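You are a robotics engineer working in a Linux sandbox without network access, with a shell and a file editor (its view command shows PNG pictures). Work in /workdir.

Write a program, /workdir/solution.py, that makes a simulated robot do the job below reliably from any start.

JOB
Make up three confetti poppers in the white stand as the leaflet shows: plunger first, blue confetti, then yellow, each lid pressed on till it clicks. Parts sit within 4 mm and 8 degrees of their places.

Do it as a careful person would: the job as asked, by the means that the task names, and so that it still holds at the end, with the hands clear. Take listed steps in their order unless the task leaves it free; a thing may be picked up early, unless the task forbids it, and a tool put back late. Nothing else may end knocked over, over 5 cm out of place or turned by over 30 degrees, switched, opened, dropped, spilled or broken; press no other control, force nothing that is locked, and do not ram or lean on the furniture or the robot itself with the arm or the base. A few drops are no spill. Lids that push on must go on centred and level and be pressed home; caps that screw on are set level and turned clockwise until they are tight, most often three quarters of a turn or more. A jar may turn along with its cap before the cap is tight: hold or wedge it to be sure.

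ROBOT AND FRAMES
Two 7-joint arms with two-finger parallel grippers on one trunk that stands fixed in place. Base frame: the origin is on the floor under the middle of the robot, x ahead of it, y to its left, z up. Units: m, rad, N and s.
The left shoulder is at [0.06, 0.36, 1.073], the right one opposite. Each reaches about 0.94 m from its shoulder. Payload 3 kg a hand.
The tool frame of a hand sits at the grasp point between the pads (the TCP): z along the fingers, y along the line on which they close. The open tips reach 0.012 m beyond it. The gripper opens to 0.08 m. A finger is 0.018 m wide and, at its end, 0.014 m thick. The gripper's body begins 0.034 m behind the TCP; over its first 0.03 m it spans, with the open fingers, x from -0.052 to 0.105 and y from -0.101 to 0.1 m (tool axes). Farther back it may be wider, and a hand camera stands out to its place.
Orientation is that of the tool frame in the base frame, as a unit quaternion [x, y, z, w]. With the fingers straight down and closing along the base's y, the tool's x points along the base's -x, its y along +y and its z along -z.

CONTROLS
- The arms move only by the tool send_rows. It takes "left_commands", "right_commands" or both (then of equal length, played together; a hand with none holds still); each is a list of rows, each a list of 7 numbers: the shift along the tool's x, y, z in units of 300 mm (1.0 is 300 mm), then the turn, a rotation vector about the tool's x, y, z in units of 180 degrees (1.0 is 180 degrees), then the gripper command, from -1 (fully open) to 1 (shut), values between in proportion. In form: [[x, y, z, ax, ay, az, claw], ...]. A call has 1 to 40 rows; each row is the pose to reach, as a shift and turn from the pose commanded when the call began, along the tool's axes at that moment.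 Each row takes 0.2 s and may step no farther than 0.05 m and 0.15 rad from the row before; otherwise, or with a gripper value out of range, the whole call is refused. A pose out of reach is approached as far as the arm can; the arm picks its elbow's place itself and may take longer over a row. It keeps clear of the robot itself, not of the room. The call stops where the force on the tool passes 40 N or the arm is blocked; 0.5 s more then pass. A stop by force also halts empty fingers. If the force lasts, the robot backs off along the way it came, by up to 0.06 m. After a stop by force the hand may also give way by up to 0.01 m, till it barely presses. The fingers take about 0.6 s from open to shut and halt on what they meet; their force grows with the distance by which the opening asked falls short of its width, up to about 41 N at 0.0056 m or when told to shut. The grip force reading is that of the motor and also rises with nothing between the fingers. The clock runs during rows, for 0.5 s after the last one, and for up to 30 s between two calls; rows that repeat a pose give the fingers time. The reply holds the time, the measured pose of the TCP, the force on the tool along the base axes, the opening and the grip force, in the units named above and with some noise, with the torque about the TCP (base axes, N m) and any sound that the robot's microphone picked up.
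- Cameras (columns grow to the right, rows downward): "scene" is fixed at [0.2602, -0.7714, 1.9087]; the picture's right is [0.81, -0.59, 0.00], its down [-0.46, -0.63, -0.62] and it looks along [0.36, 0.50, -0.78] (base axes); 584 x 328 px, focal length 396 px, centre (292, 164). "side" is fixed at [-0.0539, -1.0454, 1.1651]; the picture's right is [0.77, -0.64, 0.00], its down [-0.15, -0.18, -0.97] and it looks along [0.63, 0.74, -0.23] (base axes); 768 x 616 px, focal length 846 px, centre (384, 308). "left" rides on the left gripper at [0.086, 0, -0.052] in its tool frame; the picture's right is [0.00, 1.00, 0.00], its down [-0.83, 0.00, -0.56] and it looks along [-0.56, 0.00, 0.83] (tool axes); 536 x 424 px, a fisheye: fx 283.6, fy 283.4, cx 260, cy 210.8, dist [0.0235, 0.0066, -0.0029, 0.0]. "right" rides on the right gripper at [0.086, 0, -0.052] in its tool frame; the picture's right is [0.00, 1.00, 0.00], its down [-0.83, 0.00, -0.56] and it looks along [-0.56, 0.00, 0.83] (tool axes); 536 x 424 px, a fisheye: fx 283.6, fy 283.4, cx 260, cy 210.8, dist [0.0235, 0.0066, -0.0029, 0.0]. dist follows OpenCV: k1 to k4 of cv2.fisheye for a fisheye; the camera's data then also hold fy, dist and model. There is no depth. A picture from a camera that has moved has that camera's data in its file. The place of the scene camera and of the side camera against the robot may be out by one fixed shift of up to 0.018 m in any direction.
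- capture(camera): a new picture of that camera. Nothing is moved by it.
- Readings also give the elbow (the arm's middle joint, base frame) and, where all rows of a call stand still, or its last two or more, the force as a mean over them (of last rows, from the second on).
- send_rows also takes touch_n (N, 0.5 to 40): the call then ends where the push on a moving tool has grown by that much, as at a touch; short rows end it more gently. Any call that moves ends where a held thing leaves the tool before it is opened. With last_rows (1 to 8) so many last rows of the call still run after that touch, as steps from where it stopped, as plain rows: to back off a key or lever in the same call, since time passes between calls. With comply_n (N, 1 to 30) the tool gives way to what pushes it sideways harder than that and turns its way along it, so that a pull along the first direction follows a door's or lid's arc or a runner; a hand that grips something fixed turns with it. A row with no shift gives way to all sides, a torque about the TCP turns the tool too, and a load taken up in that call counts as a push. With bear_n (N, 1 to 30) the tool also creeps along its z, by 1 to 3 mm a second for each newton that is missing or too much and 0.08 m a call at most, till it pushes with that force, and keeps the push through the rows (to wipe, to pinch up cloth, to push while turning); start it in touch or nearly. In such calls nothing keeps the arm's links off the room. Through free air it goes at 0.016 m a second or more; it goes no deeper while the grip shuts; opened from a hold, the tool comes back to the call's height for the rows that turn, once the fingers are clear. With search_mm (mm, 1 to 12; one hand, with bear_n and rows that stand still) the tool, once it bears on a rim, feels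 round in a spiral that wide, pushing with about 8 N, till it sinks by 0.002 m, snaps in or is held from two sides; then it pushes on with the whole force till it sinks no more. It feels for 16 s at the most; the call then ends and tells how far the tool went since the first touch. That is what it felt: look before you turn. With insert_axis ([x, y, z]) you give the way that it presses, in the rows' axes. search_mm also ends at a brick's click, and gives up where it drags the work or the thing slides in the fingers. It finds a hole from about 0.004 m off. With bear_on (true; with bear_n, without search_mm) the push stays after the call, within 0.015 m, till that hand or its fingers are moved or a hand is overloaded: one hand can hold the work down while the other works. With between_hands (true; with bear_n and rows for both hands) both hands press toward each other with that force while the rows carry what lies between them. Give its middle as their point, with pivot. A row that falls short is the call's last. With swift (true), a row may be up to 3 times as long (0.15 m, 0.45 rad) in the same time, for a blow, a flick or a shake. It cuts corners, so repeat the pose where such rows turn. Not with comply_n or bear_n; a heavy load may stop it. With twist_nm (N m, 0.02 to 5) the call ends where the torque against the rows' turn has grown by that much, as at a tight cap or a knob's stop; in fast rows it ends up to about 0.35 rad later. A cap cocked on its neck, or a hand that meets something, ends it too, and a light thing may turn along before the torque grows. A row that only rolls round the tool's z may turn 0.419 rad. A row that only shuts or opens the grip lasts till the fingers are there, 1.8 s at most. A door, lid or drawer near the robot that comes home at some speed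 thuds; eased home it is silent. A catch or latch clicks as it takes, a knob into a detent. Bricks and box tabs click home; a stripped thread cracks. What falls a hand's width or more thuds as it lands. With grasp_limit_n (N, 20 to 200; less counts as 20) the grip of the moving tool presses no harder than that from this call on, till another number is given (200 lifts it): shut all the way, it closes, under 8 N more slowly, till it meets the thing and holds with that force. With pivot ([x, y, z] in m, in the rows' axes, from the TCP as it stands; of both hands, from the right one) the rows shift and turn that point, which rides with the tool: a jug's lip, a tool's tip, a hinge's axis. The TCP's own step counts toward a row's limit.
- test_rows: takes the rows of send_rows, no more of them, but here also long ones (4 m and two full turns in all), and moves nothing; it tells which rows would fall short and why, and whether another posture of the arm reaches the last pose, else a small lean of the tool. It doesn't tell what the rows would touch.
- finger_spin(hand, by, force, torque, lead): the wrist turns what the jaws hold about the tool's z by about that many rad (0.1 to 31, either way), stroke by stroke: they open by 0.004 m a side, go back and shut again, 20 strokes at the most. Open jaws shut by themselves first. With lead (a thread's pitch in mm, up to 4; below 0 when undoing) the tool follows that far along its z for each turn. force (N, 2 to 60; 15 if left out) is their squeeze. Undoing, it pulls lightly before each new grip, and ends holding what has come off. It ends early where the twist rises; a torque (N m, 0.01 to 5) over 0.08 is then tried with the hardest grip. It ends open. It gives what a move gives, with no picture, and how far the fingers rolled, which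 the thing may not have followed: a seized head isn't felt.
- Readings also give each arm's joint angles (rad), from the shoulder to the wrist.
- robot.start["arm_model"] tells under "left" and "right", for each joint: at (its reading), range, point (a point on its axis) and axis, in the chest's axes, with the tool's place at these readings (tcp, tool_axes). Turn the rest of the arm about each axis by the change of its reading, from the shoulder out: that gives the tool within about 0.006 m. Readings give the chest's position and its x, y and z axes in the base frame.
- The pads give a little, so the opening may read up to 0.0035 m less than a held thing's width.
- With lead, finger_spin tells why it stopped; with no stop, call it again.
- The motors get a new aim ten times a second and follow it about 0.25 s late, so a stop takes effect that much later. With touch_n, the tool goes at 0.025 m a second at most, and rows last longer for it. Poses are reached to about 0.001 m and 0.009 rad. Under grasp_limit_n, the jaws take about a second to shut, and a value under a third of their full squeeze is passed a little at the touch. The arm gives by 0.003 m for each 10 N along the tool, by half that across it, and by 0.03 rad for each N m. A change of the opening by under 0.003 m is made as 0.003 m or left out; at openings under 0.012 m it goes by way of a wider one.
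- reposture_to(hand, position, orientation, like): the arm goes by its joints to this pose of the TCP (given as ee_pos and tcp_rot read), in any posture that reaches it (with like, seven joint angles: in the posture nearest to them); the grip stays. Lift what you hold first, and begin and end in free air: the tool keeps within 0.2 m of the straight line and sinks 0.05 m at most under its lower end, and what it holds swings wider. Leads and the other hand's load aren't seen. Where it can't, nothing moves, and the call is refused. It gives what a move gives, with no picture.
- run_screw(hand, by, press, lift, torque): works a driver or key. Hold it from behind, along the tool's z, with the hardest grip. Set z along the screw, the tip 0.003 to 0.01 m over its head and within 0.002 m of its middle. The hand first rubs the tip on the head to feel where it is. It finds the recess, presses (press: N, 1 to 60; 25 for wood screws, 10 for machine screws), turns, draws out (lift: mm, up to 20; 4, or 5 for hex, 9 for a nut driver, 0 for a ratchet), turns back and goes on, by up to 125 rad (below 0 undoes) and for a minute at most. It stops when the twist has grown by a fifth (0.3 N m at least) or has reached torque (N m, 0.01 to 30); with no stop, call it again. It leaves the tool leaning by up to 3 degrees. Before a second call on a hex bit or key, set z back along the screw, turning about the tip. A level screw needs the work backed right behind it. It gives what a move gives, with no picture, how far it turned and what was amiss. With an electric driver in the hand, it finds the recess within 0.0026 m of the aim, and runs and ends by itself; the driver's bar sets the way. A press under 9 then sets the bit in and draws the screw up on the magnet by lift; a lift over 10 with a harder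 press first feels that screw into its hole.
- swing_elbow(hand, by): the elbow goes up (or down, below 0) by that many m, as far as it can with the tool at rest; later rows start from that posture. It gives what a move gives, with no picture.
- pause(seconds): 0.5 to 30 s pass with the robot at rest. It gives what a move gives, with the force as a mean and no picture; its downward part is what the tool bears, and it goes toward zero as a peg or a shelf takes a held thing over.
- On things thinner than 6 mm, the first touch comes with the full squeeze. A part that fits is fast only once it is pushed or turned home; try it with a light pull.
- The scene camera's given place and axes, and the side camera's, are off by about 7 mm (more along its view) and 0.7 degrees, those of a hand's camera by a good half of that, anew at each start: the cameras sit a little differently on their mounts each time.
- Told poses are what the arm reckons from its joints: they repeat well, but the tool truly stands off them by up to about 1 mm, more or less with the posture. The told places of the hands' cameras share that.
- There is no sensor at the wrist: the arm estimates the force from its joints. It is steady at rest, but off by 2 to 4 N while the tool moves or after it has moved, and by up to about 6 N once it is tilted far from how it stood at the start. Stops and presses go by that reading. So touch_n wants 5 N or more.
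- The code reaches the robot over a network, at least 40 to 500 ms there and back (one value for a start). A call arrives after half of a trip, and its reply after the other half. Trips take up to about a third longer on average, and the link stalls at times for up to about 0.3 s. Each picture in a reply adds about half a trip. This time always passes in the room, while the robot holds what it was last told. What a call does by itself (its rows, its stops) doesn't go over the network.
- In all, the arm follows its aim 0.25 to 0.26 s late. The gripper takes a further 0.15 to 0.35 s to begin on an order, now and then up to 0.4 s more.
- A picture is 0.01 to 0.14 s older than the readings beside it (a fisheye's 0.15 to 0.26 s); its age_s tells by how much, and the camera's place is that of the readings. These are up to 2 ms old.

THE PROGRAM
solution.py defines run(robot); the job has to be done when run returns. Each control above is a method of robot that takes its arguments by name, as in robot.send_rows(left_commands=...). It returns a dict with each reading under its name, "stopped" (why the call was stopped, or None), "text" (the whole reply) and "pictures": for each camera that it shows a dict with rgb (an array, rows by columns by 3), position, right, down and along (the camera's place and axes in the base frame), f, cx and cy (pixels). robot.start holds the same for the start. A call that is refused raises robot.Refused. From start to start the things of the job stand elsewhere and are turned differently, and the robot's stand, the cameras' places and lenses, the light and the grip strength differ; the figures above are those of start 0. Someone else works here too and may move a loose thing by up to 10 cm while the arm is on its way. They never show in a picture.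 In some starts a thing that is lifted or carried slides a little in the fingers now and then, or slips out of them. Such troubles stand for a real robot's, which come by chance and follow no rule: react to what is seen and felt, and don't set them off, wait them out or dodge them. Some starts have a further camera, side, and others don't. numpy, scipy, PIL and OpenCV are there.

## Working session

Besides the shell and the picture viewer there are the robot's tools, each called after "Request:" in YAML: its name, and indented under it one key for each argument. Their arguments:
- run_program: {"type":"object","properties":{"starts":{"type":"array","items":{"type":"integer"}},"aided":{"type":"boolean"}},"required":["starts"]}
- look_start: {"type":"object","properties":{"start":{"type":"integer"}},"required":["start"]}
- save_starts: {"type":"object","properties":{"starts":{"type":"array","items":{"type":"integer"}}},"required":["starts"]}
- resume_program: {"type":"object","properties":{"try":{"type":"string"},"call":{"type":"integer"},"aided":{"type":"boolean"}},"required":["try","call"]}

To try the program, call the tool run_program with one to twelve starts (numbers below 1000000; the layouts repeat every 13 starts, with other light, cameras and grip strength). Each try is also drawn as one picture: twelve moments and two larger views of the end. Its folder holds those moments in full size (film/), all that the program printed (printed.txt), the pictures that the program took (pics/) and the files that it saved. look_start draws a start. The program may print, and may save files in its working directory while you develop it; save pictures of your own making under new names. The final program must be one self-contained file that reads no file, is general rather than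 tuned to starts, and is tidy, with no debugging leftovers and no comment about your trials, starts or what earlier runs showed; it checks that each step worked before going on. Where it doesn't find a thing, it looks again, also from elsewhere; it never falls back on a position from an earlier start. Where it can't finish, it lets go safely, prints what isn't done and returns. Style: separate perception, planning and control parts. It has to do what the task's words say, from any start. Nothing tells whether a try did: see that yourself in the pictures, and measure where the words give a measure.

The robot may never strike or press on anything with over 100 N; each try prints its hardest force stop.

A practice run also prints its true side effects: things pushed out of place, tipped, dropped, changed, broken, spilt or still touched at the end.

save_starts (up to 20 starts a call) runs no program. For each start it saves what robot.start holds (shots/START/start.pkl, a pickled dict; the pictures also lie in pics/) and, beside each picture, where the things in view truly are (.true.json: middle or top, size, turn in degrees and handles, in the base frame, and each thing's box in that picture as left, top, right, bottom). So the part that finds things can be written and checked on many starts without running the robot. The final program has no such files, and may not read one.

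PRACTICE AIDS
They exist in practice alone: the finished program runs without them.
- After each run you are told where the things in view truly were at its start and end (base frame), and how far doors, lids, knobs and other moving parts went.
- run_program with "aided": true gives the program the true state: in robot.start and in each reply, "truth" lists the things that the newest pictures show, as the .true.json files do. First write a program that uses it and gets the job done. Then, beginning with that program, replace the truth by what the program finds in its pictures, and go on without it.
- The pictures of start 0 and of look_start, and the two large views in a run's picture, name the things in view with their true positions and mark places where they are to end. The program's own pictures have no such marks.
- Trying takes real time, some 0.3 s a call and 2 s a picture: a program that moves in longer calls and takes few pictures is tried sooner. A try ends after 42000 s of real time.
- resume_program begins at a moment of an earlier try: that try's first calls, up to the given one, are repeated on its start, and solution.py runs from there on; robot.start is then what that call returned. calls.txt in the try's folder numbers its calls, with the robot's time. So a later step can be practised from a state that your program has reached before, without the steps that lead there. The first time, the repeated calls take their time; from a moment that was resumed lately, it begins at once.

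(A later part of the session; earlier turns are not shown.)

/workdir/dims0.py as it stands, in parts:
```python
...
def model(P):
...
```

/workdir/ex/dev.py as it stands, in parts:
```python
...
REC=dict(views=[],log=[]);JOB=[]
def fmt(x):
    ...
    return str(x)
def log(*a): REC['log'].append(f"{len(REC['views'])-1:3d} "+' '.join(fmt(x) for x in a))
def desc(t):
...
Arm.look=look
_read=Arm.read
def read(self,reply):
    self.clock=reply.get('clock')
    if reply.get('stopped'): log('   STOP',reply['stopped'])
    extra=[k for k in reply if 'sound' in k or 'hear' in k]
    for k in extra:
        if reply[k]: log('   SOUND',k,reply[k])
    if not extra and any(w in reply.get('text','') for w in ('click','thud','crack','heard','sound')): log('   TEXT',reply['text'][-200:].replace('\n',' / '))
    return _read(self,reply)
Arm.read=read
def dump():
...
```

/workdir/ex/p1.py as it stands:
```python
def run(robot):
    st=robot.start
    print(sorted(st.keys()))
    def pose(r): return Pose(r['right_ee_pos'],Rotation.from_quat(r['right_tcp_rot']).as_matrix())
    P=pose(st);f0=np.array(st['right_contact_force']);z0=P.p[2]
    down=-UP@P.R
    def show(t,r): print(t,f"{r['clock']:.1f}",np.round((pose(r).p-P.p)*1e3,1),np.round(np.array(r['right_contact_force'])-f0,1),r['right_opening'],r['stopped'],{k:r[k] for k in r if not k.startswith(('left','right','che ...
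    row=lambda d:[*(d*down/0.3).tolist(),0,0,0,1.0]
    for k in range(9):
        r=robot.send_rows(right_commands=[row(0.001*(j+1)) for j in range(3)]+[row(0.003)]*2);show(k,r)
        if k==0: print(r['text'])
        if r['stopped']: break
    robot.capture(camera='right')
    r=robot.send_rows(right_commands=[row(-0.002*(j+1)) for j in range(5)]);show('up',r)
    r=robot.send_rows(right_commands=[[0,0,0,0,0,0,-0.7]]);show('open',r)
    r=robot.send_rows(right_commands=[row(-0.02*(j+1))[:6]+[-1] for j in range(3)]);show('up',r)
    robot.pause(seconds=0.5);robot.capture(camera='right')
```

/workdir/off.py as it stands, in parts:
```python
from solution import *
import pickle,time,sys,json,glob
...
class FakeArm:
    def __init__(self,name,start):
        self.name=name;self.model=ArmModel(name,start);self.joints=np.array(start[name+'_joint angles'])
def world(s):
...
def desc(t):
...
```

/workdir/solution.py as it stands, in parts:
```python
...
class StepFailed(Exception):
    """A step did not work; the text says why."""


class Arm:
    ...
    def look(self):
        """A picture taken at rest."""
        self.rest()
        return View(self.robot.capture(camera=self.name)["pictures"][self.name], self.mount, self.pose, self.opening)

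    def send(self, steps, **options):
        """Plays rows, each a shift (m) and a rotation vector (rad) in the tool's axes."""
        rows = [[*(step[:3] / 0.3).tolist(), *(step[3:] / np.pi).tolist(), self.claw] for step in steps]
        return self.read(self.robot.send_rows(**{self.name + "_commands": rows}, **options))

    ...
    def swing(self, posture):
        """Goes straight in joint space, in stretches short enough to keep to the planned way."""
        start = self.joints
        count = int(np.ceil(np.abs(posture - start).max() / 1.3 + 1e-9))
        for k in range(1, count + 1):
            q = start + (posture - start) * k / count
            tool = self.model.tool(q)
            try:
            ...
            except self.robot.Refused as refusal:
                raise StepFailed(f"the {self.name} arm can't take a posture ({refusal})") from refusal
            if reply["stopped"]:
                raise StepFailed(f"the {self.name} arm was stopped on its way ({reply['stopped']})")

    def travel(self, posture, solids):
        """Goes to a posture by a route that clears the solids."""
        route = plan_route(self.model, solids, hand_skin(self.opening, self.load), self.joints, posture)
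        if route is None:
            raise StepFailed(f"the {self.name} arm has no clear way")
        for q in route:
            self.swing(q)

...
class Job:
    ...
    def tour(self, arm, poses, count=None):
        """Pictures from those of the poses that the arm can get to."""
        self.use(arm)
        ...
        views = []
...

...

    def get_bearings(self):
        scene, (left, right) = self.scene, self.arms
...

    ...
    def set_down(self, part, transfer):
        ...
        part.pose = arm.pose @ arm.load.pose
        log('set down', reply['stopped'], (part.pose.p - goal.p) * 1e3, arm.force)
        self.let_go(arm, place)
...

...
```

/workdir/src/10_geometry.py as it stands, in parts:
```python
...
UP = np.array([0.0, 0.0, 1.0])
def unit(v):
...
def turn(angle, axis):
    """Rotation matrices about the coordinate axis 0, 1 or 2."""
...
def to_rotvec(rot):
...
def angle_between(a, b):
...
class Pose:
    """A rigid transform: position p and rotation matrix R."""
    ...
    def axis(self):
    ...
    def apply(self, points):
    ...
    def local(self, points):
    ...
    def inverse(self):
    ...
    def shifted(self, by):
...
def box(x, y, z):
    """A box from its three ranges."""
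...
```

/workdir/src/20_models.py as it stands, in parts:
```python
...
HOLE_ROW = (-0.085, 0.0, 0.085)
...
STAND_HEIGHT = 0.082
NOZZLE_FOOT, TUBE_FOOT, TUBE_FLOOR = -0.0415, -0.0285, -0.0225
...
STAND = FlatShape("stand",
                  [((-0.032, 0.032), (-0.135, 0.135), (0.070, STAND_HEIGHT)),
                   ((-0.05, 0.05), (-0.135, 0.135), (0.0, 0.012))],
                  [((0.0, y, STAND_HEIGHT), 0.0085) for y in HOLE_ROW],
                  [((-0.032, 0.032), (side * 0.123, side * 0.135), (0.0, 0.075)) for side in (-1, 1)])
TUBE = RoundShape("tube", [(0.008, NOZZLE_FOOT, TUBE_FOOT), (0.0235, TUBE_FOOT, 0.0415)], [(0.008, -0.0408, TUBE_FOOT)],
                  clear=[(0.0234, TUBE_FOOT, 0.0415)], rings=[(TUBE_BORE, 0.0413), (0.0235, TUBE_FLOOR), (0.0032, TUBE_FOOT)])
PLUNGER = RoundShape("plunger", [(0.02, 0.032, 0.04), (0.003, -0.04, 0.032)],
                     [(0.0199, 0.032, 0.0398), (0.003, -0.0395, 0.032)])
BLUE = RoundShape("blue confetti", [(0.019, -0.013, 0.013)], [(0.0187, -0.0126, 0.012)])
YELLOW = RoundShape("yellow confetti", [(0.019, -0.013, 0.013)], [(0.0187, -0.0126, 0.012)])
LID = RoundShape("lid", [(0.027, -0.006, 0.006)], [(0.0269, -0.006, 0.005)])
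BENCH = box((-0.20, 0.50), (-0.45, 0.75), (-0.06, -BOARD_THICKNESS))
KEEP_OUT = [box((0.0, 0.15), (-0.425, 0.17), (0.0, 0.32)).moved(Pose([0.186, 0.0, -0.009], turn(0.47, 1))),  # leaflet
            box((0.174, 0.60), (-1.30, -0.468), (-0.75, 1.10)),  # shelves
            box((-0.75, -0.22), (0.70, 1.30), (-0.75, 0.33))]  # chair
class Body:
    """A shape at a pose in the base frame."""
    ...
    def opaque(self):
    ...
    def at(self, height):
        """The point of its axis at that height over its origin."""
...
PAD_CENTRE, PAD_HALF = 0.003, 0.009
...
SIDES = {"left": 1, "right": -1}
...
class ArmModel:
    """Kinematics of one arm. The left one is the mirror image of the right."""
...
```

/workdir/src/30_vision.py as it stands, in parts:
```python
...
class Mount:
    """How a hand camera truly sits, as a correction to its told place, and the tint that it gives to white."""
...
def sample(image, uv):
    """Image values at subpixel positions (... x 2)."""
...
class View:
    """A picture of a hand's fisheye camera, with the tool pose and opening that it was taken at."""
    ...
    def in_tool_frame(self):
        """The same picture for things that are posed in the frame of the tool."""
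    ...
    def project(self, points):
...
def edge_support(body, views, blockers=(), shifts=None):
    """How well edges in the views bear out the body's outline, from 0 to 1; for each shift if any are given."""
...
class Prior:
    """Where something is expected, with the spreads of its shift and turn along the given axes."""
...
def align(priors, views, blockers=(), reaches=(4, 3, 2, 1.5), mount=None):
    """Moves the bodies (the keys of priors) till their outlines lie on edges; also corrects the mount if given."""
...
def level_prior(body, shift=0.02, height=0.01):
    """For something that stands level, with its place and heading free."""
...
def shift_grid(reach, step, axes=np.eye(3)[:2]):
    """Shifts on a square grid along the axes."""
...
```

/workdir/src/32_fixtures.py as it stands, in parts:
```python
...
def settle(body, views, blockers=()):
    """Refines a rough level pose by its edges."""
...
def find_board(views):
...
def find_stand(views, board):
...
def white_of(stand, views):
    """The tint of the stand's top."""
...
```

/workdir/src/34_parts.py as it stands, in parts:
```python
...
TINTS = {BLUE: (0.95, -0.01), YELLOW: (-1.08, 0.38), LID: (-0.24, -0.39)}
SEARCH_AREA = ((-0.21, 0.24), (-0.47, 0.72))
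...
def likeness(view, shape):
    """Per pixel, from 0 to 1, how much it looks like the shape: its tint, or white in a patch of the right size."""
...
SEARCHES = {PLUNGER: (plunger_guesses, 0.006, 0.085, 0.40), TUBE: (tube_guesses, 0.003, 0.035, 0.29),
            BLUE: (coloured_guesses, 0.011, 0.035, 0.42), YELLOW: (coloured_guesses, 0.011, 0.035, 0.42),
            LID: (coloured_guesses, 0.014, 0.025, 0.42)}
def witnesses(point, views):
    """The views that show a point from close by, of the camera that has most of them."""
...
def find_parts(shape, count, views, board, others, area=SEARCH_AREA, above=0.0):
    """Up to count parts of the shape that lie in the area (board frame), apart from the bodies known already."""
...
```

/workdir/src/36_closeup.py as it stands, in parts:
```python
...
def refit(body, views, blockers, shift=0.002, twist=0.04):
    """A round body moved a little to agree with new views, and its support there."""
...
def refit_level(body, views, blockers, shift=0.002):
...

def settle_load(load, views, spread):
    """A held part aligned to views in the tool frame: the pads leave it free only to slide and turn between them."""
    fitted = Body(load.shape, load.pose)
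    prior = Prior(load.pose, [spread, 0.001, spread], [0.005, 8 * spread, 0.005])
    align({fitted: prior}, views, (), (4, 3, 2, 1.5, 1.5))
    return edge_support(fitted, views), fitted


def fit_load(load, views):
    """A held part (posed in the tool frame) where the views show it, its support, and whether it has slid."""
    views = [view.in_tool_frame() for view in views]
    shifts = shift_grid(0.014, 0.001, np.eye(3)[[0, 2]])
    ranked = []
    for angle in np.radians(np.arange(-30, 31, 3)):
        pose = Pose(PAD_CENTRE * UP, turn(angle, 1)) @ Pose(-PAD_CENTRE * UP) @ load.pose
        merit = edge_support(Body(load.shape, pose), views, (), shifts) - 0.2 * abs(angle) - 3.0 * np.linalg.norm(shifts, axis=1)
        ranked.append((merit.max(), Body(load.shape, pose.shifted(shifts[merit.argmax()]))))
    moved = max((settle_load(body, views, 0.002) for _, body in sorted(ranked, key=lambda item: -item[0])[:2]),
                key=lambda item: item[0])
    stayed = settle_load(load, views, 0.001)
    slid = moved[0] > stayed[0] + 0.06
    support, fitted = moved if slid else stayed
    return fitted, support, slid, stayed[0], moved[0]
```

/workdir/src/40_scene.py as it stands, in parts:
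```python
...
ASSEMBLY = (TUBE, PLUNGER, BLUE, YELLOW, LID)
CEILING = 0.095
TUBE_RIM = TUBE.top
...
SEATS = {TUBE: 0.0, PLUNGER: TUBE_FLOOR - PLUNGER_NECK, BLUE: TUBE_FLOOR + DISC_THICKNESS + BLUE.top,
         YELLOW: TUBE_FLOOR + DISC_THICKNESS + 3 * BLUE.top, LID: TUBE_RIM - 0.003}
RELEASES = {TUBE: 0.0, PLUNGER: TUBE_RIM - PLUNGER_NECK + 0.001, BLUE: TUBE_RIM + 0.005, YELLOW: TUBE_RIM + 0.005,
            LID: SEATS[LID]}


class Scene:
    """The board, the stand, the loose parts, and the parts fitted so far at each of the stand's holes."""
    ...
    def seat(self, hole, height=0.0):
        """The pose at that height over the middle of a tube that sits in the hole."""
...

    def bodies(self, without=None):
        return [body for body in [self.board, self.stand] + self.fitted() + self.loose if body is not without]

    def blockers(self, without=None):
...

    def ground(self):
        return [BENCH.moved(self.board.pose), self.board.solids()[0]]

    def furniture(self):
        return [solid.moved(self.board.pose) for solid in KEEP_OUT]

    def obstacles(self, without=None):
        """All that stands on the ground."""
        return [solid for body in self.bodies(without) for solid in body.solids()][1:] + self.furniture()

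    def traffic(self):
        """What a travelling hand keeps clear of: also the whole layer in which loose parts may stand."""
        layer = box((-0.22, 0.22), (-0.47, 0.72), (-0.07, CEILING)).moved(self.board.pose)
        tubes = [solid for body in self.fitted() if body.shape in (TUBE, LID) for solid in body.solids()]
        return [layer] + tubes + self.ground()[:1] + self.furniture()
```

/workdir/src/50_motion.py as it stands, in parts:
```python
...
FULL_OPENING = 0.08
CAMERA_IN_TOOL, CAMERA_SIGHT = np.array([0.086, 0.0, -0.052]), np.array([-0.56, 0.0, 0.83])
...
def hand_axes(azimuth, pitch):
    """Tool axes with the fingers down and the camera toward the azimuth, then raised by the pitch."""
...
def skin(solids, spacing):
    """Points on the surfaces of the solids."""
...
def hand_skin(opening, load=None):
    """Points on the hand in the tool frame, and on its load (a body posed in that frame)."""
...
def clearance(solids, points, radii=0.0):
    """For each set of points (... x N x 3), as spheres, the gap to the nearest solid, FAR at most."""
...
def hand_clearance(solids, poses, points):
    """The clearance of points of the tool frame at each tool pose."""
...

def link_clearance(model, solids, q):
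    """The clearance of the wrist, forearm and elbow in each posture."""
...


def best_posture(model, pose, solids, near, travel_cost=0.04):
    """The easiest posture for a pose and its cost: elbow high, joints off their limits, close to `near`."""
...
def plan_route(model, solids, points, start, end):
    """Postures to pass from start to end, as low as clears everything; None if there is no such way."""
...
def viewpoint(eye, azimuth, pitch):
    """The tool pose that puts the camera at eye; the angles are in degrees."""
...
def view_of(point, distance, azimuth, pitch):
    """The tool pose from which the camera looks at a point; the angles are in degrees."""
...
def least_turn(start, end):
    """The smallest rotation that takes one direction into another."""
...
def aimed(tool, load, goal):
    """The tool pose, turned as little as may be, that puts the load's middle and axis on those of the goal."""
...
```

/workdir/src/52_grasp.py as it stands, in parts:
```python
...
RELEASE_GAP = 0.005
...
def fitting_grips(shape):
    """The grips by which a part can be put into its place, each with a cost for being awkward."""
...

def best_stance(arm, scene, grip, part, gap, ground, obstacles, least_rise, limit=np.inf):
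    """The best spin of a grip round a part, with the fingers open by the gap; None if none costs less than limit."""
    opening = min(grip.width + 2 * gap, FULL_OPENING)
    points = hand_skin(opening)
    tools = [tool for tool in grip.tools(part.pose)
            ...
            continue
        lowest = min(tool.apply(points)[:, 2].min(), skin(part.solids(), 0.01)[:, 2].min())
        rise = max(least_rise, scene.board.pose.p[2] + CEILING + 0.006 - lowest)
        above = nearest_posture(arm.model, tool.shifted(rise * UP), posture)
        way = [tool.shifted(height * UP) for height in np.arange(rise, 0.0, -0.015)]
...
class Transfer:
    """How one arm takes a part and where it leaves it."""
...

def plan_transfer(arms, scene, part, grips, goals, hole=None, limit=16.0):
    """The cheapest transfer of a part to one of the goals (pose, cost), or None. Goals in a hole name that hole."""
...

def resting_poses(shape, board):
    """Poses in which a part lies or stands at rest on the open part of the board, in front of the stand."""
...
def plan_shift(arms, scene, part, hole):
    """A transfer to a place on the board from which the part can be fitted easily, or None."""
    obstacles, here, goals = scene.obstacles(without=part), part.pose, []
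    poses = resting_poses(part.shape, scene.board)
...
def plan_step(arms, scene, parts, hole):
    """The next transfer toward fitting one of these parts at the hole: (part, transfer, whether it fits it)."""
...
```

```bash
cd /workdir && python3 - <<'P'
def sub(f,a,b,n=1):
    s=open(f).read();assert a in s,(f,a);open(f,'w').write(s.replace(a,b,n))

s=open('src/40_scene.py').read()
s=s[:s.index('    def ground(self):')]+'''    def furniture(self):
        return [solid.moved(self.board.pose) for solid in KEEP_OUT]

    def surroundings(self, place, without=None):
        """For a part at that place: what carries it, which the hand may come close to, and what it keeps off."""
        ground, obstacles = [BENCH.moved(self.board.pose)], self.furniture()
        for body in self.bodies(without):
            solids = body.solids()
            if body is self.board:
                ground.append(solids.pop(0))
            holds = body.shape is TUBE and body not in self.loose and solids[1].distance(place.pose.p) < 0.015
            (ground if holds else obstacles).extend(solids)
        return ground, obstacles

    def skyline(self):
        """The layer in which loose parts may stand, and all that stands out of it."""
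        layer = box((-0.22, 0.22), (-0.47, 0.72), (-0.07, CEILING)).moved(self.board.pose)
        tall = [body for body in self.fitted() if body.shape in (TUBE, LID)]
        tall += [body for body in self.loose if layer.distance(body.at(body.shape.top)) > 0.0]
        return [layer] + [solid for body in tall for solid in body.solids()]

    def traffic(self):
        """What a travelling hand keeps clear of."""
        return self.skyline() + [BENCH.moved(self.board.pose)] + self.furniture()
'''
s=s.replace('''            LID: SEATS[LID]}
''','''            LID: SEATS[LID]}
# Where in the tube's frame a part first has to find its way in, and how far its own lowest end is from its middle.
MOUTHS = {TUBE: TUBE_FOOT, PLUNGER: TUBE_FLOOR, BLUE: TUBE_RIM, YELLOW: TUBE_RIM, LID: TUBE_RIM}
''').replace(', and how far its own lowest end is from its middle','')
open('src/40_scene.py','w').write(s)

sub('src/50_motion.py','''def link_clearance(''','''def rise_clear(solids, points, least=0.03):
    """How far the points have to go up to be clear of the solids."""
    heights = np.arange(least, 0.25, 0.005)
    return heights[np.argmax(clearance(solids, points + heights[:, None, None] * UP) > 0.008)]


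def link_clearance(''')

sub('src/52_grasp.py','def best_stance(arm, scene, grip, part, gap, ground, obstacles, least_rise, limit=np.inf):','def best_stance(arm, scene, grip, part, gap, surroundings, limit):')
sub('src/52_grasp.py','''    opening = min(grip.width + 2 * gap, FULL_OPENING)
''','''    ground, obstacles = surroundings
    opening = min(grip.width + 2 * gap, FULL_OPENING)
''')
sub('src/52_grasp.py','''        lowest = min(tool.apply(points)[:, 2].min(), skin(part.solids(), 0.01)[:, 2].min())
        rise = max(least_rise, scene.board.pose.p[2] + CEILING + 0.006 - lowest)
''','''        rise = rise_clear(scene.skyline(), np.concatenate([tool.apply(points[::3]), skin(part.solids(), 0.01)]), 0.04)
''')
s=open('src/52_grasp.py').read()
a=s.index('def plan_transfer');b=s.index('def resting_poses')
s=s[:a]+'''def plan_transfer(arms, scene, part, grips, goals, limit=16.0):
    """The cheapest transfer of a part to one of the goals (pose, cost), or None."""
    at_part = scene.surroundings(part, without=part)
    goals = [(Body(part.shape, pose), extra) for pose, extra in goals]
    at_goals = [scene.surroundings(goal, without=part) for goal, _ in goals]
    best = None
    for grip, arm in itertools.product(sorted(grips, key=lambda grip: grip.cost), arms):
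        pick = None
        for gap, extra in ((0.008, 0.0), (0.004, 0.8)):
            stance = best_stance(arm, scene, grip, part, gap, at_part, (pick.cost if pick else limit - grip.cost) - extra)
            if stance:
                pick, stance.cost = stance, stance.cost + extra
        for (goal, extra), around in zip(goals, at_goals) if pick else ():
            spent = grip.cost + pick.cost + extra
            place = best_stance(arm, scene, grip, goal, RELEASE_GAP, around, limit - spent)
            if place:
                best = Transfer(arm, grip, pick, place, spent + place.cost)
                limit = best.cost
    return best


def plan_fitting(arms, scene, part, hole, limit=16.0):
    goal = scene.seat(hole, RELEASES[part.shape])
    return plan_transfer(arms, scene, part, fitting_grips(part.shape), [(goal, 0.0)], limit)


'''+s[b:]
s=s.replace("obstacles, here, goals = scene.obstacles(without=part), part.pose, []","obstacles, here, goals = scene.surroundings(part, without=part)[1], part.pose, []")
open('src/52_grasp.py','w').write(s)

s=open('src/36_closeup.py').read()
s=s[:s.index('def settle_load')]+'''def settle_load(load, views, spread):
    """A held part aligned to views in the tool frame: the pads leave it free only to slide and turn between them."""
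    fitted = Body(load.shape, load.pose)
    prior = Prior(load.pose, [spread, 0.001, spread], [0.005, 8 * spread, 0.005])
    align({fitted: prior}, views, (), (4, 3, 2, 1.5, 1.5))
    return fitted, edge_support(fitted, views)


def slid_load(load, views):
    """The best fit of a held part, and its support, wherever it may have slid to between the pads."""
    shifts = shift_grid(0.014, 0.001, np.eye(3)[[0, 2]])
    ranked = []
    for angle in np.radians(np.arange(-30, 31, 3)):
        pose = Pose(PAD_CENTRE * UP, turn(angle, 1)) @ Pose(-PAD_CENTRE * UP) @ load.pose
        merit = edge_support(Body(load.shape, pose), views, (), shifts)
        merit -= 0.2 * abs(angle) + 3.0 * np.linalg.norm(shifts, axis=1)
        ranked.append((merit.max(), Body(load.shape, pose.shifted(shifts[merit.argmax()]))))
    likeliest = sorted(ranked, key=lambda item: -item[0])[:2]
    return max((settle_load(body, views, 0.002) for _, body in likeliest), key=lambda fit: fit[1])


def fit_load(load, views):
    """A held part (posed in the tool frame) where the views show it, its support, and whether it has slid."""
    views = [view.in_tool_frame() for view in views]
    stayed, moved = settle_load(load, views, 0.001), slid_load(load, views)
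    log('    fit', stayed[1], moved[1], (moved[0].pose.p - load.pose.p) * 1e3, np.degrees(to_rotvec(least_turn(load.pose.axis, moved[0].pose.axis))))
    return (*moved, True) if moved[1] > stayed[1] + 0.07 else (*stayed, False)


def seat_profile(body, views, blockers):
    """The support for a fitted part at its seat, and the best support for it anywhere higher up."""
    shifts = shift_grid(0.002, 0.001)
    support = np.array([edge_support(Body(body.shape, body.pose.shifted(height * UP)), views, blockers, shifts).max()
                        for height in np.arange(-0.002, 0.08, 0.002)])
    log('    profile', ' '.join(f'{x*100:.0f}' for x in support))
    return support[:4].max(), support[7:].max()


def is_seated(body, views, blockers):
    """Whether the views show the part at its seat."""
    at_seat, higher = seat_profile(body, views, blockers)
    top = body.at(body.shape.top)[None] + shift_grid(0.008, 0.004)
    colour = np.mean([sample(likeness(view, body.shape), view.project(top)) for view in views])
    log('    seated', at_seat, higher, colour)
    return at_seat > max(0.2, higher - 0.02) and (body.shape not in TINTS or colour > 0.4)
'''
open('src/36_closeup.py','w').write(s)
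P
cat > src/60_control.py <<'E'
# ---------------------------------------------------------------- control

GRIP_FORCE, TOUCH_FORCE = 20, 7


class StepFailed(Exception):
    """A step did not work; the text says why."""


class Arm:
    """One arm: its latest readings, what it holds, and its elementary moves."""

    def __init__(self, robot, name):
        self.robot, self.name = robot, name
        self.model = ArmModel(name, robot.start)
        self.mount = Mount()
        self.claw = -1.0
        self.load, self.load_width = None, 0.0
        self.clicks = 0
        self.read(robot.start)

    def read(self, reply):
        self.pose = Pose(reply[self.name + "_ee_pos"], Rotation.from_quat(reply[self.name + "_tcp_rot"]).as_matrix())
        self.joints = np.array(reply[self.name + "_joint angles"])
        self.force = np.array(reply[self.name + "_contact_force"])
        self.opening = reply[self.name + "_opening"]
        self.clicks += any(sound in str(reply.get("heard")) for sound in ("snap", "click"))
        if self.load and self.opening < self.load_width - 0.003:
            self.load = None
            raise StepFailed("it left the fingers")
        return reply

    def rest(self, seconds=0.5):
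        return self.read(self.robot.pause(seconds=seconds))

    def look(self):
        """A picture taken at rest."""
        self.rest()
        return View(self.robot.capture(camera=self.name)["pictures"][self.name], self.mount, self.pose, self.opening)

    def send(self, steps, **options):
        """Plays rows, each a shift (m) and a rotation vector (rad) in the tool's axes."""
        rows = [[*(step[:3] / 0.3).tolist(), *(step[3:] / np.pi).tolist(), self.claw] for step in steps]
        try:
            return self.read(self.robot.send_rows(**{self.name + "_commands": rows}, **options))
        except self.robot.Refused as refusal:
            raise StepFailed(f"a move of the {self.name} arm was refused ({refusal})") from refusal

    def slide(self, target, speed=0.1, **options):
        """Goes straight toward a pose close by; returns how far from it the tool ends."""
        change = self.pose.inverse() @ target
        step = np.append(change.p, to_rotvec(change.R))
        count = max(np.linalg.norm(step[:3]) / (0.2 * speed), np.linalg.norm(step[3:]) / 0.06)
        count = int(np.clip(np.ceil(count), 1, 40))
        self.send([step * (k + 1) / count for k in range(count)], **options)
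        return np.linalg.norm(self.pose.p - target.p)

    def feel(self, target, speed=0.025):
        """Like slide, but a touch ends it."""
        return self.slide(target, speed, touch_n=TOUCH_FORCE)

    def approach(self, target, speed=0.025):
        """Feels its way to a pose where nothing should be in the way."""
        if self.feel(target, speed) > 0.003 and self.feel(target, speed / 2) > 0.003:
            raise StepFailed(f"something is in the way of the {self.name} hand")

    def press(self, force, floor):
        """Pushes down in small steps till a click is heard, the force is reached or the tool is at the floor."""
        self.rest()
        clicks, unloaded, height, sent = self.clicks, self.force[2], self.pose.p[2], 0.0
        down = np.append(-UP @ self.pose.R, np.zeros(3))
        while self.clicks == clicks and self.force[2] - unloaded < force and self.pose.p[2] > floor and sent < 0.05:
            if self.send([down * 0.0025 * share for share in (0.5, 1.0, 1.0)])["stopped"]:
                return self.clicks > clicks
            sent += 0.0025
            log('    press', (self.pose.p[2] - floor) * 1e3, self.force[2] - unloaded, self.opening)
        self.send([-down * (sent - height + self.pose.p[2]) * share for share in (0.25, 0.5, 0.75, 1.0)])
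        return self.clicks > clicks

    def set_opening(self, width, **options):
        self.claw = float(np.clip(1 - 2 * width / FULL_OPENING, -1, 1))
        self.send([np.zeros(6)], **options)

    def grasp(self, load, width):
        """Closes on a part (posed in the tool frame) of that width."""
        self.set_opening(0.0, grasp_limit_n=GRIP_FORCE)
        self.rest()
        log('  gripped', self.opening, width)
        if not max(width - 0.0045, 0.0015) < self.opening < width + 0.003:
            raise StepFailed("the fingers didn't close on it")
        self.load, self.load_width = load, self.opening

    def release(self):
        self.load = None
        self.set_opening(self.opening + 2 * RELEASE_GAP + 0.002)
        self.rest()

    def withdraw(self, solids):
        """Goes straight up till the hand and its load are clear of the solids."""
        points = self.pose.apply(hand_skin(self.opening, self.load))
        if clearance(solids, points) < 0.008:
            start = self.pose
            self.slide(start.shifted(0.015 * UP), 0.04)
            self.slide(start.shifted(rise_clear(solids, points) * UP))

    def swing(self, posture):
        """Goes straight in joint space, in stretches short enough to keep to the planned way."""
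        start = self.joints
        count = int(np.ceil(np.abs(posture - start).max() / 1.3 + 1e-9))
        for k in range(1, count + 1):
            q = start + (posture - start) * k / count
            tool = self.model.tool(q)
            try:
                reply = self.read(self.robot.reposture_to(
                    hand=self.name, position=tool.p.tolist(), like=q.tolist(),
                    orientation=Rotation.from_matrix(tool.R).as_quat().tolist()))
            except self.robot.Refused as refusal:
                raise StepFailed(f"the {self.name} arm can't take a posture ({refusal})") from refusal
            if reply["stopped"]:
                raise StepFailed(f"the {self.name} arm was stopped on its way ({reply['stopped']})")

    def travel(self, posture, solids):
        """Goes to a posture by a route that clears the solids."""
        route = plan_route(self.model, solids, hand_skin(self.opening, self.load), self.joints, posture)
        if route is None:
            raise StepFailed(f"the {self.name} arm has no clear way")
        for q in route:
            self.swing(q)

    def go(self, pose, solids):
        """Travels to a pose; False if it is out of reach or there is no clear way to it."""
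        points = hand_skin(self.opening, self.load)
        posture, _ = best_posture(self.model, pose, solids, self.joints, travel_cost=0.15)
        if posture is None or hand_clearance(solids, [pose], points)[0] < 0.004:
            return False
        route = plan_route(self.model, solids, points, self.joints, posture)
        for q in route or ():
            self.swing(q)
        return route is not None
E
cat > src/70_job.py <<'E'
# ---------------------------------------------------------------- the job: looking round

# Camera places over the board (x, y, height) with the hand's azimuth and pitch in degrees.
SURVEY = {"left": [((-0.07, 0.16, 0.28), -90, 0), ((-0.17, 0.05, 0.29), 175, 0), ((-0.17, 0.42, 0.27), 180, 0),
                   ((-0.04, 0.58, 0.27), 90, 5), ((0.07, 0.46, 0.28), 5, 25), ((0.07, 0.25, 0.28), -10, 25),
                   ((0.02, 0.02, 0.29), -25, 30)],
          "right": [((-0.17, -0.28, 0.28), 180, 0), ((-0.06, -0.42, 0.28), -90, 5), ((0.04, -0.33, 0.28), 5, 25),
                    ((0.0, -0.10, 0.29), 25, 30)]}
SURVEY_SHIFTS = [(0.0, 0.0, 0.0), (-0.03, -0.07, 0.02), (-0.02, 0.07, -0.02)]
STAND_VIEWS = [(-30, 45), (-90, 15), (-150, -25), (180, 0), (120, -25), (90, 10)]
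PRESENT = {TUBE: 0.22, PLUNGER: 0.33, BLUE: 0.38, YELLOW: 0.38, LID: 0.38, STAND: 0.2}


class Lookout:
    """Moves the hand cameras about and keeps the scene up to date."""

    def __init__(self, robot, arms):
        self.arms = arms
        board = find_board([View(robot.start["pictures"][arm.name], arm.mount, arm.pose, arm.opening) for arm in arms])
        self.scene = Scene(board, Body(STAND, board.pose))
        self.rounds = itertools.cycle(SURVEY_SHIFTS)

    def park(self, but=None):
        for arm in self.arms:
            home = Pose([0.42, 0.45 * arm.model.side, 1.08], hand_axes(np.pi, 0.0))
            if arm is not but and np.linalg.norm(arm.pose.p - home.p) > 0.02 and not arm.go(home, self.scene.traffic()):
                raise StepFailed(f"the {arm.name} arm has no clear way back")

    def tour(self, arm, poses, count=None):
        """Pictures from those of the poses that the arm can get to."""
        self.park(but=arm)
        arm.set_opening(FULL_OPENING)
        views = []
        for pose in poses:
            if len(views) != count and arm.go(pose, self.scene.traffic()):
                views.append(arm.look())
        return views

    def survey(self, arm, shift):
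        board = self.scene.board.pose
        return self.tour(arm, [viewpoint(board.apply(eye) + shift, *angles) for eye, *angles in SURVEY[arm.name]])

    def circle_stand(self, arm):
        side = arm.model.side
        top = self.scene.stand.pose.apply([0.0, 0.05 * side, STAND_HEIGHT])
        return self.tour(arm, [view_of(top, 0.2, side * azimuth, pitch) for azimuth, pitch in STAND_VIEWS])

    def get_bearings(self):
        """Finds the board and the stand, calibrates both cameras on them, and finds the loose parts."""
        scene, (left, right), shift = self.scene, self.arms, next(self.rounds)
        views = {left: self.survey(left, shift)}
        board = settle(scene.board, views[left])
        stand = scene.stand = find_stand(views[left], board)
        views[left] += self.circle_stand(left)
        views[right] = self.circle_stand(right) + self.survey(right, shift)
        align({body: level_prior(body) for body in (board, stand)}, views[left], (), (8, 8, 6, 5, 4, 3, 2, 2, 1.5), left.mount)
        copies = [Body(body.shape, body.pose) for body in (board, stand)]
        for spread, reaches in ((2e-5, (14, 12, 10, 8, 6, 5, 4, 3)), (1e-3, (3, 2, 2, 1.5))):
            align({body: Prior(body.pose, spread, 2 * spread) for body in copies}, views[right], (), reaches, right.mount)
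        for arm in self.arms:
            arm.mount.white = white_of(stand, views[arm])
        log('bearings', [f'{edge_support(b, views[a]):.2f}' for a in self.arms for b in (board, stand)], stand.pose.p * 1e3)
        self.search(views[left] + views[right])

    def search(self, views):
        """Looks in the views for the parts that aren't accounted for: on the bench, then on top of the stand."""
        scene = self.scene
        x, y, _ = scene.board.pose.local(scene.stand.pose.p)
        for shape in (BLUE, YELLOW, LID, PLUNGER, TUBE):
            for area, above in ((SEARCH_AREA, 0.0), (((x - 0.07, x + 0.07), (y - 0.16, y + 0.16)), 0.15)):
                if scene.missing(shape):
                    found = find_parts(shape, scene.missing(shape), views, scene.board, scene.bodies()[1:], area, above)
                    scene.loose += found
                    log('  found', shape.name, [fmt(scene.board.pose.local(b.pose.p) * 1e3) + f'{np.degrees(np.arccos(b.pose.axis[2])):.0f}' for b in found])

    def look_again(self):
        """A new survey, from other places than the last: follows the stand and the parts to where they are now."""
        scene, shift = self.scene, next(self.rounds)
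        views = [view for arm in self.arms for view in self.survey(arm, shift)]
        near = witnesses(scene.stand.at(STAND_HEIGHT), views)
        scene.stand, support = refit_level(scene.stand, near, scene.blockers(scene.stand))
        log('  stand', support, scene.stand.pose.p * 1e3)
        if support < 1.5 * PRESENT[STAND]:
            scene.stand = find_stand(views, scene.board)
        fits = [refit(part, witnesses(part.pose.p, views), scene.blockers(part)) for part in scene.loose]
        log('  again', [f'{p.shape.name[:2]}{s*100:.0f}' for p, s in fits])
        scene.loose = [part for part, support in fits if support > SEARCHES[part.shape][3] + 0.1]
        self.search(views)

    def shows_seated(self, arm, shape, hole):
        """Looks whether a part of that shape sits in its place at the hole."""
        scene = self.scene
        body = Body(shape, scene.seat(hole, SEATS[shape]))
        if shape in TINTS:
            target, distance, angles = scene.seat(hole, TUBE_RIM).p, 0.15, [(35, 20), (70, 15), (0, 25), (90, 10)]
        else:
            target, distance, angles = scene.seat(hole, TUBE_FOOT).p, 0.2, [(180, -20), (160, -20), (140, -20)]
        side = arm.model.side
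        views = self.tour(arm, [view_of(target, distance, -side * azimuth if shape in TINTS else side * azimuth, pitch)
                                for azimuth, pitch in angles], count=1)
        return bool(views) and is_seated(body, views, scene.blockers())


# ---------------------------------------------------------------- the job: handling

ATTEMPTS = 6
PECK_STEPS = {TUBE: 0.0015, PLUNGER: 0.0008, BLUE: 0.002, YELLOW: 0.002, LID: 0.0015}
PECKS = sorted(itertools.product(range(-3, 4), range(-1, 2)), key=lambda step: np.hypot(step[0] / 1.7, step[1]))[:13]


class Job:
    def __init__(self, robot):
        self.arms = [Arm(robot, name) for name in SIDES]
        self.lookout = Lookout(robot, self.arms)
        self.scene = self.lookout.scene
        self.clicked = set()
        self.gripped = None

    def take(self, part, transfer):
        """Comes down on a part, correcting by two close looks, grips it and lifts it clear."""
        arm, pick, scene = transfer.arm, transfer.pick, self.scene
        self.lookout.park(but=arm)
        arm.set_opening(FULL_OPENING)
        arm.travel(pick.posture, scene.traffic())
        held, views = Body(part.shape, transfer.grip.hold.inverse()), []
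        for above in (0.03, 0.0):
            views.append(arm.look())
            seen, support = refit(part, views, scene.blockers(part))
            latest = edge_support(seen, views[-1:], scene.blockers(part))
            log('  seen', support, latest, (seen.pose.p - part.pose.p) * 1e3, np.degrees(angle_between(seen.pose.axis, part.pose.axis)))
            if latest < PRESENT[part.shape]:
                raise StepFailed("it is no longer where it was seen")
            if above:
                arm.set_opening(pick.opening)
            arm.approach(aimed(pick.tool, held, seen.pose).shifted(above * UP))
        arm.grasp(held, transfer.grip.width)
        self.gripped = held
        scene.loose.remove(part)
        arm.withdraw(scene.skyline())

    def watch_load(self, arm):
        """A new view, in which the held part is found anew; a second view has to bear out that it has slid."""
        view = arm.look()
        load, support, slid = fit_load(self.gripped, [view])
        if slid or support < PRESENT[load.shape]:
            arm.slide(arm.pose.shifted(0.01 * UP))
            first, view = view, arm.look()
            load, support, slid = fit_load(self.gripped, [first, view])
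        log('  load', 'SLID' if slid else '', support, (load.pose.p - self.gripped.pose.p) * 1e3, np.degrees(to_rotvec(least_turn(self.gripped.pose.axis, load.pose.axis))))
        if support < PRESENT[load.shape]:
            raise StepFailed("it can't be made out between the fingers")
        if slid:
            self.gripped = load
        arm.load = load
        return view

    def set_down(self, arm, stance):
        """Lowers the held part till it bears, and lets go."""
        scene, goal = self.scene, stance.part.pose
        arm.withdraw(scene.skyline())
        arm.travel(stance.posture, scene.traffic())
        load = arm.load = fit_load(self.gripped, [arm.look()])[0]
        arm.approach(aimed(stance.tool, load, goal.shifted(0.008 * UP)))
        arm.feel(aimed(stance.tool, load, goal.shifted(-0.002 * UP)), 0.005)
        log('  set down', ((arm.pose @ load.pose).p - goal.p) * 1e3, arm.force)
        arm.release()
        scene.loose.append(Body(load.shape, goal))
        arm.withdraw(scene.skyline())

    def sight_mouth(self, arm, hole):
        """Where the held part is to be let go, from a view that shows both it and the opening that it goes into."""
        view, scene, shape = self.watch_load(arm), self.scene, arm.load.shape
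        held = Body(shape, arm.pose @ arm.load.pose).opaque()
        stand, support = refit_level(scene.stand, [view], held + scene.blockers(scene.stand))
        tube = Body(TUBE, Scene(scene.board, stand).seat(hole))
        log('    stand', support, (tube.pose.p - scene.seat(hole).p) * 1e3)
        if shape is not TUBE:
            tube, tube_support = refit(tube, [view], held + scene.blockers(), 0.001, 0.01)
            support = max(support, tube_support)
            log('    tube', tube_support, (tube.at(MOUTHS[shape]) - scene.seat(hole, MOUTHS[shape]).p) * 1e3)
        if support < PRESENT[STAND]:
            raise StepFailed("the stand is no longer where it was seen")
        goal = scene.seat(hole, RELEASES[shape])
        return goal.shifted(tube.at(MOUTHS[shape]) - scene.seat(hole, MOUTHS[shape]).p)

    def enter(self, arm, stance, hole):
        """Brings the held part into its opening; where it meets the edge instead, tries beside that spot."""
        shape = arm.load.shape
        depth = MOUTHS[shape] + shape.top - RELEASES[shape]
        arm.travel(stance.posture, self.scene.traffic())
        for above in (0.012, 0.003):
            goal = self.sight_mouth(arm, hole)
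            arm.approach(aimed(stance.tool, arm.load, goal.shifted((depth + above) * UP)))
        for peck in PECKS:
            goal = self.sight_mouth(arm, hole)
            along = unit((goal.p - arm.pose.apply(CAMERA_IN_TOOL)) * [1, 1, 0])
            aside = PECK_STEPS[shape] * (peck[0] * along + peck[1] * np.cross(UP, along))
            tool = aimed(stance.tool, arm.load, goal.shifted(aside))
            arm.feel(tool.shifted((depth + 0.002) * UP), 0.01)
            arm.feel(tool.shifted(-0.002 * UP) if shape is TUBE else tool, 0.005)
            short = arm.pose.p[2] - tool.p[2]
            log('  peck', peck, (arm.pose.p - tool.p) * 1e3, depth * 1e3)
            if short < 0.4 * depth:
                return tool
            arm.slide(arm.pose.shifted((depth + 0.003 - short) * UP), 0.02)
        raise StepFailed("it doesn't go in")

    def insert(self, arm, stance, hole):
        shape, scene = arm.load.shape, self.scene
        tool = self.enter(arm, stance, hole)
        if shape is LID and arm.press(24.0, tool.p[2] - 0.003):
            self.clicked.add(hole)
        arm.release()
        scene.poppers[hole].append(shape)
        arm.withdraw(scene.skyline())
        if not self.lookout.shows_seated(arm, shape, hole):
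            log('  NOT SEATED')

    def advance(self, shape, hole):
        """One transfer: a part goes into its place, or to where it can be gripped better."""
        parts = [part for part in self.scene.loose if part.shape is shape]
        if not parts:
            raise StepFailed("none is to be seen")
        part, transfer, fitting = plan_step(self.arms, self.scene, parts, hole)
        log('==', shape.name, hole, desc(transfer), fitting, f't={self.arms[0].clock}')
        if transfer is None:
            raise StepFailed("none lies where it can be gripped")
        arm = transfer.arm
        try:
            self.take(part, transfer)
            if fitting:
                self.insert(arm, transfer.place, hole)
            else:
                self.set_down(arm, transfer.place)
        except StepFailed as trouble:
            log('  TROUBLE', trouble)
            if arm.load:
                self.set_down(arm, transfer.pick)
            raise

    def clear_hands(self):
        for arm in self.arms:
            if arm.claw == 1.0:
                arm.release()
            arm.withdraw(self.scene.skyline())

    def fit(self, shape, hole):
        popper = self.scene.poppers[hole]
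        for _ in range(ATTEMPTS):
            if len(popper) != ASSEMBLY.index(shape):
                return
            try:
                self.advance(shape, hole)
            except StepFailed as trouble:
                print(f"{shape.name} for popper {hole + 1}: {trouble}; looking again")
                log('  FAILED', trouble)
                self.clear_hands()
                self.lookout.look_again()

    def work(self):
        self.lookout.get_bearings()
        for shape in ASSEMBLY:
            for hole in (2, 1, 0) if shape in TINTS else (0, 1, 2):
                self.fit(shape, hole)
        self.lookout.park()
        log('END', [len(p) for p in self.scene.poppers], self.clicked)
E
python3 - <<'P'
def sub(f,a,b,n=1):
    s=open(f).read();assert a in s,(f,a);open(f,'w').write(s.replace(a,b,n))
sub('/workdir/src/40_scene.py','''    def bodies(self''','''    def missing(self, shape):
        """How many parts of the shape are neither fitted nor known to lie somewhere."""
        return len(HOLE_ROW) - sum(body.shape is shape for body in self.fitted() + self.loose)

    def bodies(self''')
s=open('/workdir/ex/dev.py').read()
a=s.index("    if reply.get('stopped')");b=s.index("    return _read")
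s=s[:a]+"""    if reply.get('stopped'): log('   STOP',reply['stopped'].replace('the force on the tool changed by as much as was asked','touch').split('; the commanded')[0].split('hand): ')[-1])
    if reply.get('heard'): log('   HEARD',reply['heard'])
"""+s[b:]
s=s.replace("_read=Arm.read","""NCALL=[0]
class Counted:
    def __init__(s,r): s.r=r;s.start=r.start;s.Refused=r.Refused
    def __getattr__(s,n):
        f=getattr(s.r,n)
        def g(**k): NCALL[0]+=1;return f(**k)
        return g
_read=Arm.read""").replace("""f"{len(REC['views'])-1:3d} "+""","""f"{len(REC['views'])-1:3d}/{NCALL[0]} "+""")
open('/workdir/ex/dev.py','w').write(s)
P
cat > ex/x1.py <<'E'
def run(robot):
    try:
        job=Job(Counted(robot));JOB.append(job);job.work()
    except Exception: log(traceback.format_exc()[-900:])
    dump()
E
sed -i 's/^from solution import \*/from solution import *\nimport solution\nif not hasattr(solution,"log"): solution.log=lambda *a:None/' off.py
./build.sh ex/dev.py ex/x1.py && export OMP_NUM_THREADS=1 && (python3 t_plan.py 0 1 2 3 4 5 6 > /tmp/a.txt 2>&1 & python3 t_plan.py 7 8 9 10 11 12 > /tmp/b.txt 2>&1; wait); cat /tmp/a.txt /tmp/b.txt | cut -c1-230
```

```text
0 plun  | l p-50 -164/29>180/50 c0.9+1.0 | SHIFT w8 l p180 -143/26>95/24 c1.1+0.6 l p-40 -0/37>140/40 c0.5+0.7 | SHIFT w8 l p180 176/29>-83/33 c1.3+0.6 l p-40 -0/37>120/40 c0.5+0.6 10s
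1 blue  | r p30 40/31>80/30 c0.6+0.6 | r p30 39/30>40/30 c0.7+0.7 | r p30 60/33>40/30 c2.2+0.9 10s
2 plun  | l p-40 -87/40>140/40 c0.5+0.8 | SHIFT w8 l p180 159/24>-85/24 c0.8+0.5 l p-40 -9/38>140/40 c0.5+0.7 | SHIFT w8 l p180 104/10>95/24 c1.4+0.5 l p-40 -9/38>120/40 c0.5+0.5 9s
2 yell  | r p30 41/30>30/30 c0.7+0.6 | r p20 -0/25>40/20 c0.8+0.8 | r p60 -47/61>-0/60 c1.2+0.9 10s
3 tube  | r p-30 -150/29>-160/30 c0.5+0.6 | l p-30 -180/30>120/30 c0.4+0.7 | SHIFT w70 l p180 173/30>-90/20 c0.8+0.6 l p-30 17/61>120/30 c0.5+0.6 9s
3 plun  | SHIFT w8 l p180 -168/23>95/24 c0.6+0.6 r p-40 -9/38>-120/40 c0.6+0.6 | SHIFT w8 l p180 -34/61>-82/33 c1.2+0.5 l p-40 0/37>140/40 c0.5+0.6 | SHIFT w8 l p180 -161/33>95/24 c1.5+0.6 l p-40 0/37>120/40 c0.5+0.5 19s
3 blue  | r p20 -0/17>30/20 c0.6+0.7 | r p30 39/30>40/30 c0.7+0.7 | r p30 60/32>40/30 c2.0+0.9 10s
4 tube  | r p-30 -130/30>-160/30 c0.5+0.6 | l p-30 140/30>120/30 c0.5+0.7 | SHIFT w47 l p-75 8/15>0/15 c1.1+0.6 l p-30 17/61>120/30 c0.5+0.6 8s
4 plun  | l p-50 -17/35>180/50 c0.5+0.8 | SHIFT w6 l p77 35/10>178/10 c0.7+0.6 l p-40 -9/38>140/40 c0.5+0.6 | l p-40 -21/38>120/40 c0.8+0.5 7s
5 plun  | SHIFT w8 l p180 141/13>95/24 c0.8+0.5 r p-40 0/37>-120/40 c0.6+0.6 | SHIFT w6 l p77 17/10>178/10 c0.7+0.6 l p-40 -9/38>140/40 c0.5+0.6 | SHIFT w8 l p180 177/25>-85/24 c1.3+0.5 l p-40 -9/38>120/40 c0.5+0.5 17s
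6 plun  | l p-50 161/29>-170/50 c1.4+0.8 | SHIFT w8 l p180 -68/43>95/24 c0.4+0.5 l p-40 -10/38>140/40 c0.4+0.6 | SHIFT w8 l p180 -169/33>95/24 c1.6+0.5 l p-40 -10/38>120/40 c0.4+0.5 8s
6 yell  | r p20 0/18>30/20 c0.7+0.7 | r p30 20/30>40/30 c0.8+0.8 | r p60 -11/57>-0/60 c1.8+1.3 9s
7 plun  | l p-40 145/4>140/40 c0.8+0.7 | l p-40 136/6>140/40 c0.8+0.6 | SHIFT w8 l p180 -22/30>-85/24 c1.0+0.5 l p-40 -9/38>120/40 c0.5+0.5 4s
8 tube  | l p-30 150/30>150/30 c0.4+0.6 | l p-15 -170/15>120/15 c0.5+0.6 | SHIFT w70 l p180 -180/30>-130/10 c1.0+0.5 l p-30 -23/60>120/30 c0.5+0.5 8s
8 plun  | l p-50 -114/30>-170/50 c0.6+0.7 | SHIFT w8 l p180 177/23>-85/24 c0.7+0.5 l p-40 -9/38>140/40 c0.4+0.6 | SHIFT w8 l p180 -11/33>-85/24 c1.7+0.5 l p-40 -9/38>120/40 c0.4+0.5 8s
8 blue  | r p20 51/22>40/20 c0.7+0.8 | r p30 50/31>40/30 c0.7+1.1 | SHIFT w38 r p20 70/24>40/20 c2.3+0.7 l p20 -40/20>-80/20 c0.6+0.5 10s
8 yell  | r p30 9/29>40/30 c0.8+0.8 | l p30 20/31>-0/30 c1.3+0.6 | SHIFT w38 r p20 10/25>40/20 c0.9+0.7 l p20 -40/20>40/20 c0.6+0.6 11s
9 tube  | l p-15 180/15>160/15 c0.3+0.7 | l p-30 160/30>120/30 c0.3+0.6 | l p-75 2/15>150/75 c1.1+1.1 8s
9 plun  | l p-50 -130/29>-170/50 c0.9+0.7 | l p-70 -107/11>180/70 c0.9+0.8 | SHIFT w6 l p77 14/9>178/10 c0.6+0.5 l p-40 -9/38>120/40 c0.4+0.5 3s
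9 blue  | r p30 48/31>40/30 c0.7+0.8 | r p30 38/31>40/30 c0.7+1.1 | SHIFT w38 r p30 59/28>-10/30 c2.6+0.7 l p20 -40/20>-80/20 c0.6+0.5 9s
9 yell  | r p30 31/29>40/30 c0.8+0.8 | r p40 30/40>40/40 c0.9+0.9 | SHIFT w38 r p20 20/18>40/20 c0.9+0.7 l p20 -40/20>40/20 c0.6+0.5 10s
10 tube  | r p-30 -140/30>-160/30 c0.4+0.6 | l p-30 130/30>120/30 c0.6+0.7 | SHIFT w47 l p-75 -10/15>0/15 c1.1+0.6 l p-30 17/61>120/30 c0.5+0.6 8s
10 plun  | SHIFT w8 l p180 170/17>-82/33 c0.4+0.6 r p-40 0/37>-120/40 c0.6+0.6 | SHIFT w8 l p180 -73/53>95/24 c0.6+0.6 l p-40 0/37>140/40 c0.5+0.7 | SHIFT w8 l p180 176/24>-82/33 c0.9+0.6 l p-40 0/37>120/40 c0.5+0.5 18s
10 blue  | r p20 30/22>30/20 c0.4+0.7 | r p20 -50/20>40/20 c0.7+0.8 | r p30 60/33>40/30 c2.0+0.9 10s
11 plun  | l p-40 33/45>140/40 c0.3+0.8 | SHIFT w8 l p180 -19/53>-85/24 c0.8+0.5 l p-40 -9/38>140/40 c0.5+0.7 | l p-70 124/12>140/70 c2.1+0.7 9s
12 tube  | r p-30 -140/30>-160/30 c0.5+0.5 | l p-30 -140/30>120/30 c0.7+0.7 | l p-75 10/18>170/75 c2.1+1.3 8s
12 plun  | SHIFT w8 l p180 -77/34>95/24 c0.5+0.6 r p-40 -0/37>-120/40 c0.5+0.5 | SHIFT w8 l p180 -30/40>95/24 c0.6+0.6 r p-40 -0/37>-140/40 c0.6+0.6 | SHIFT w8 l p180 -148/23>-83/33 c1.5+0.6 l p-40 -0/37>120/40 c0.5+0.6 18s
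```

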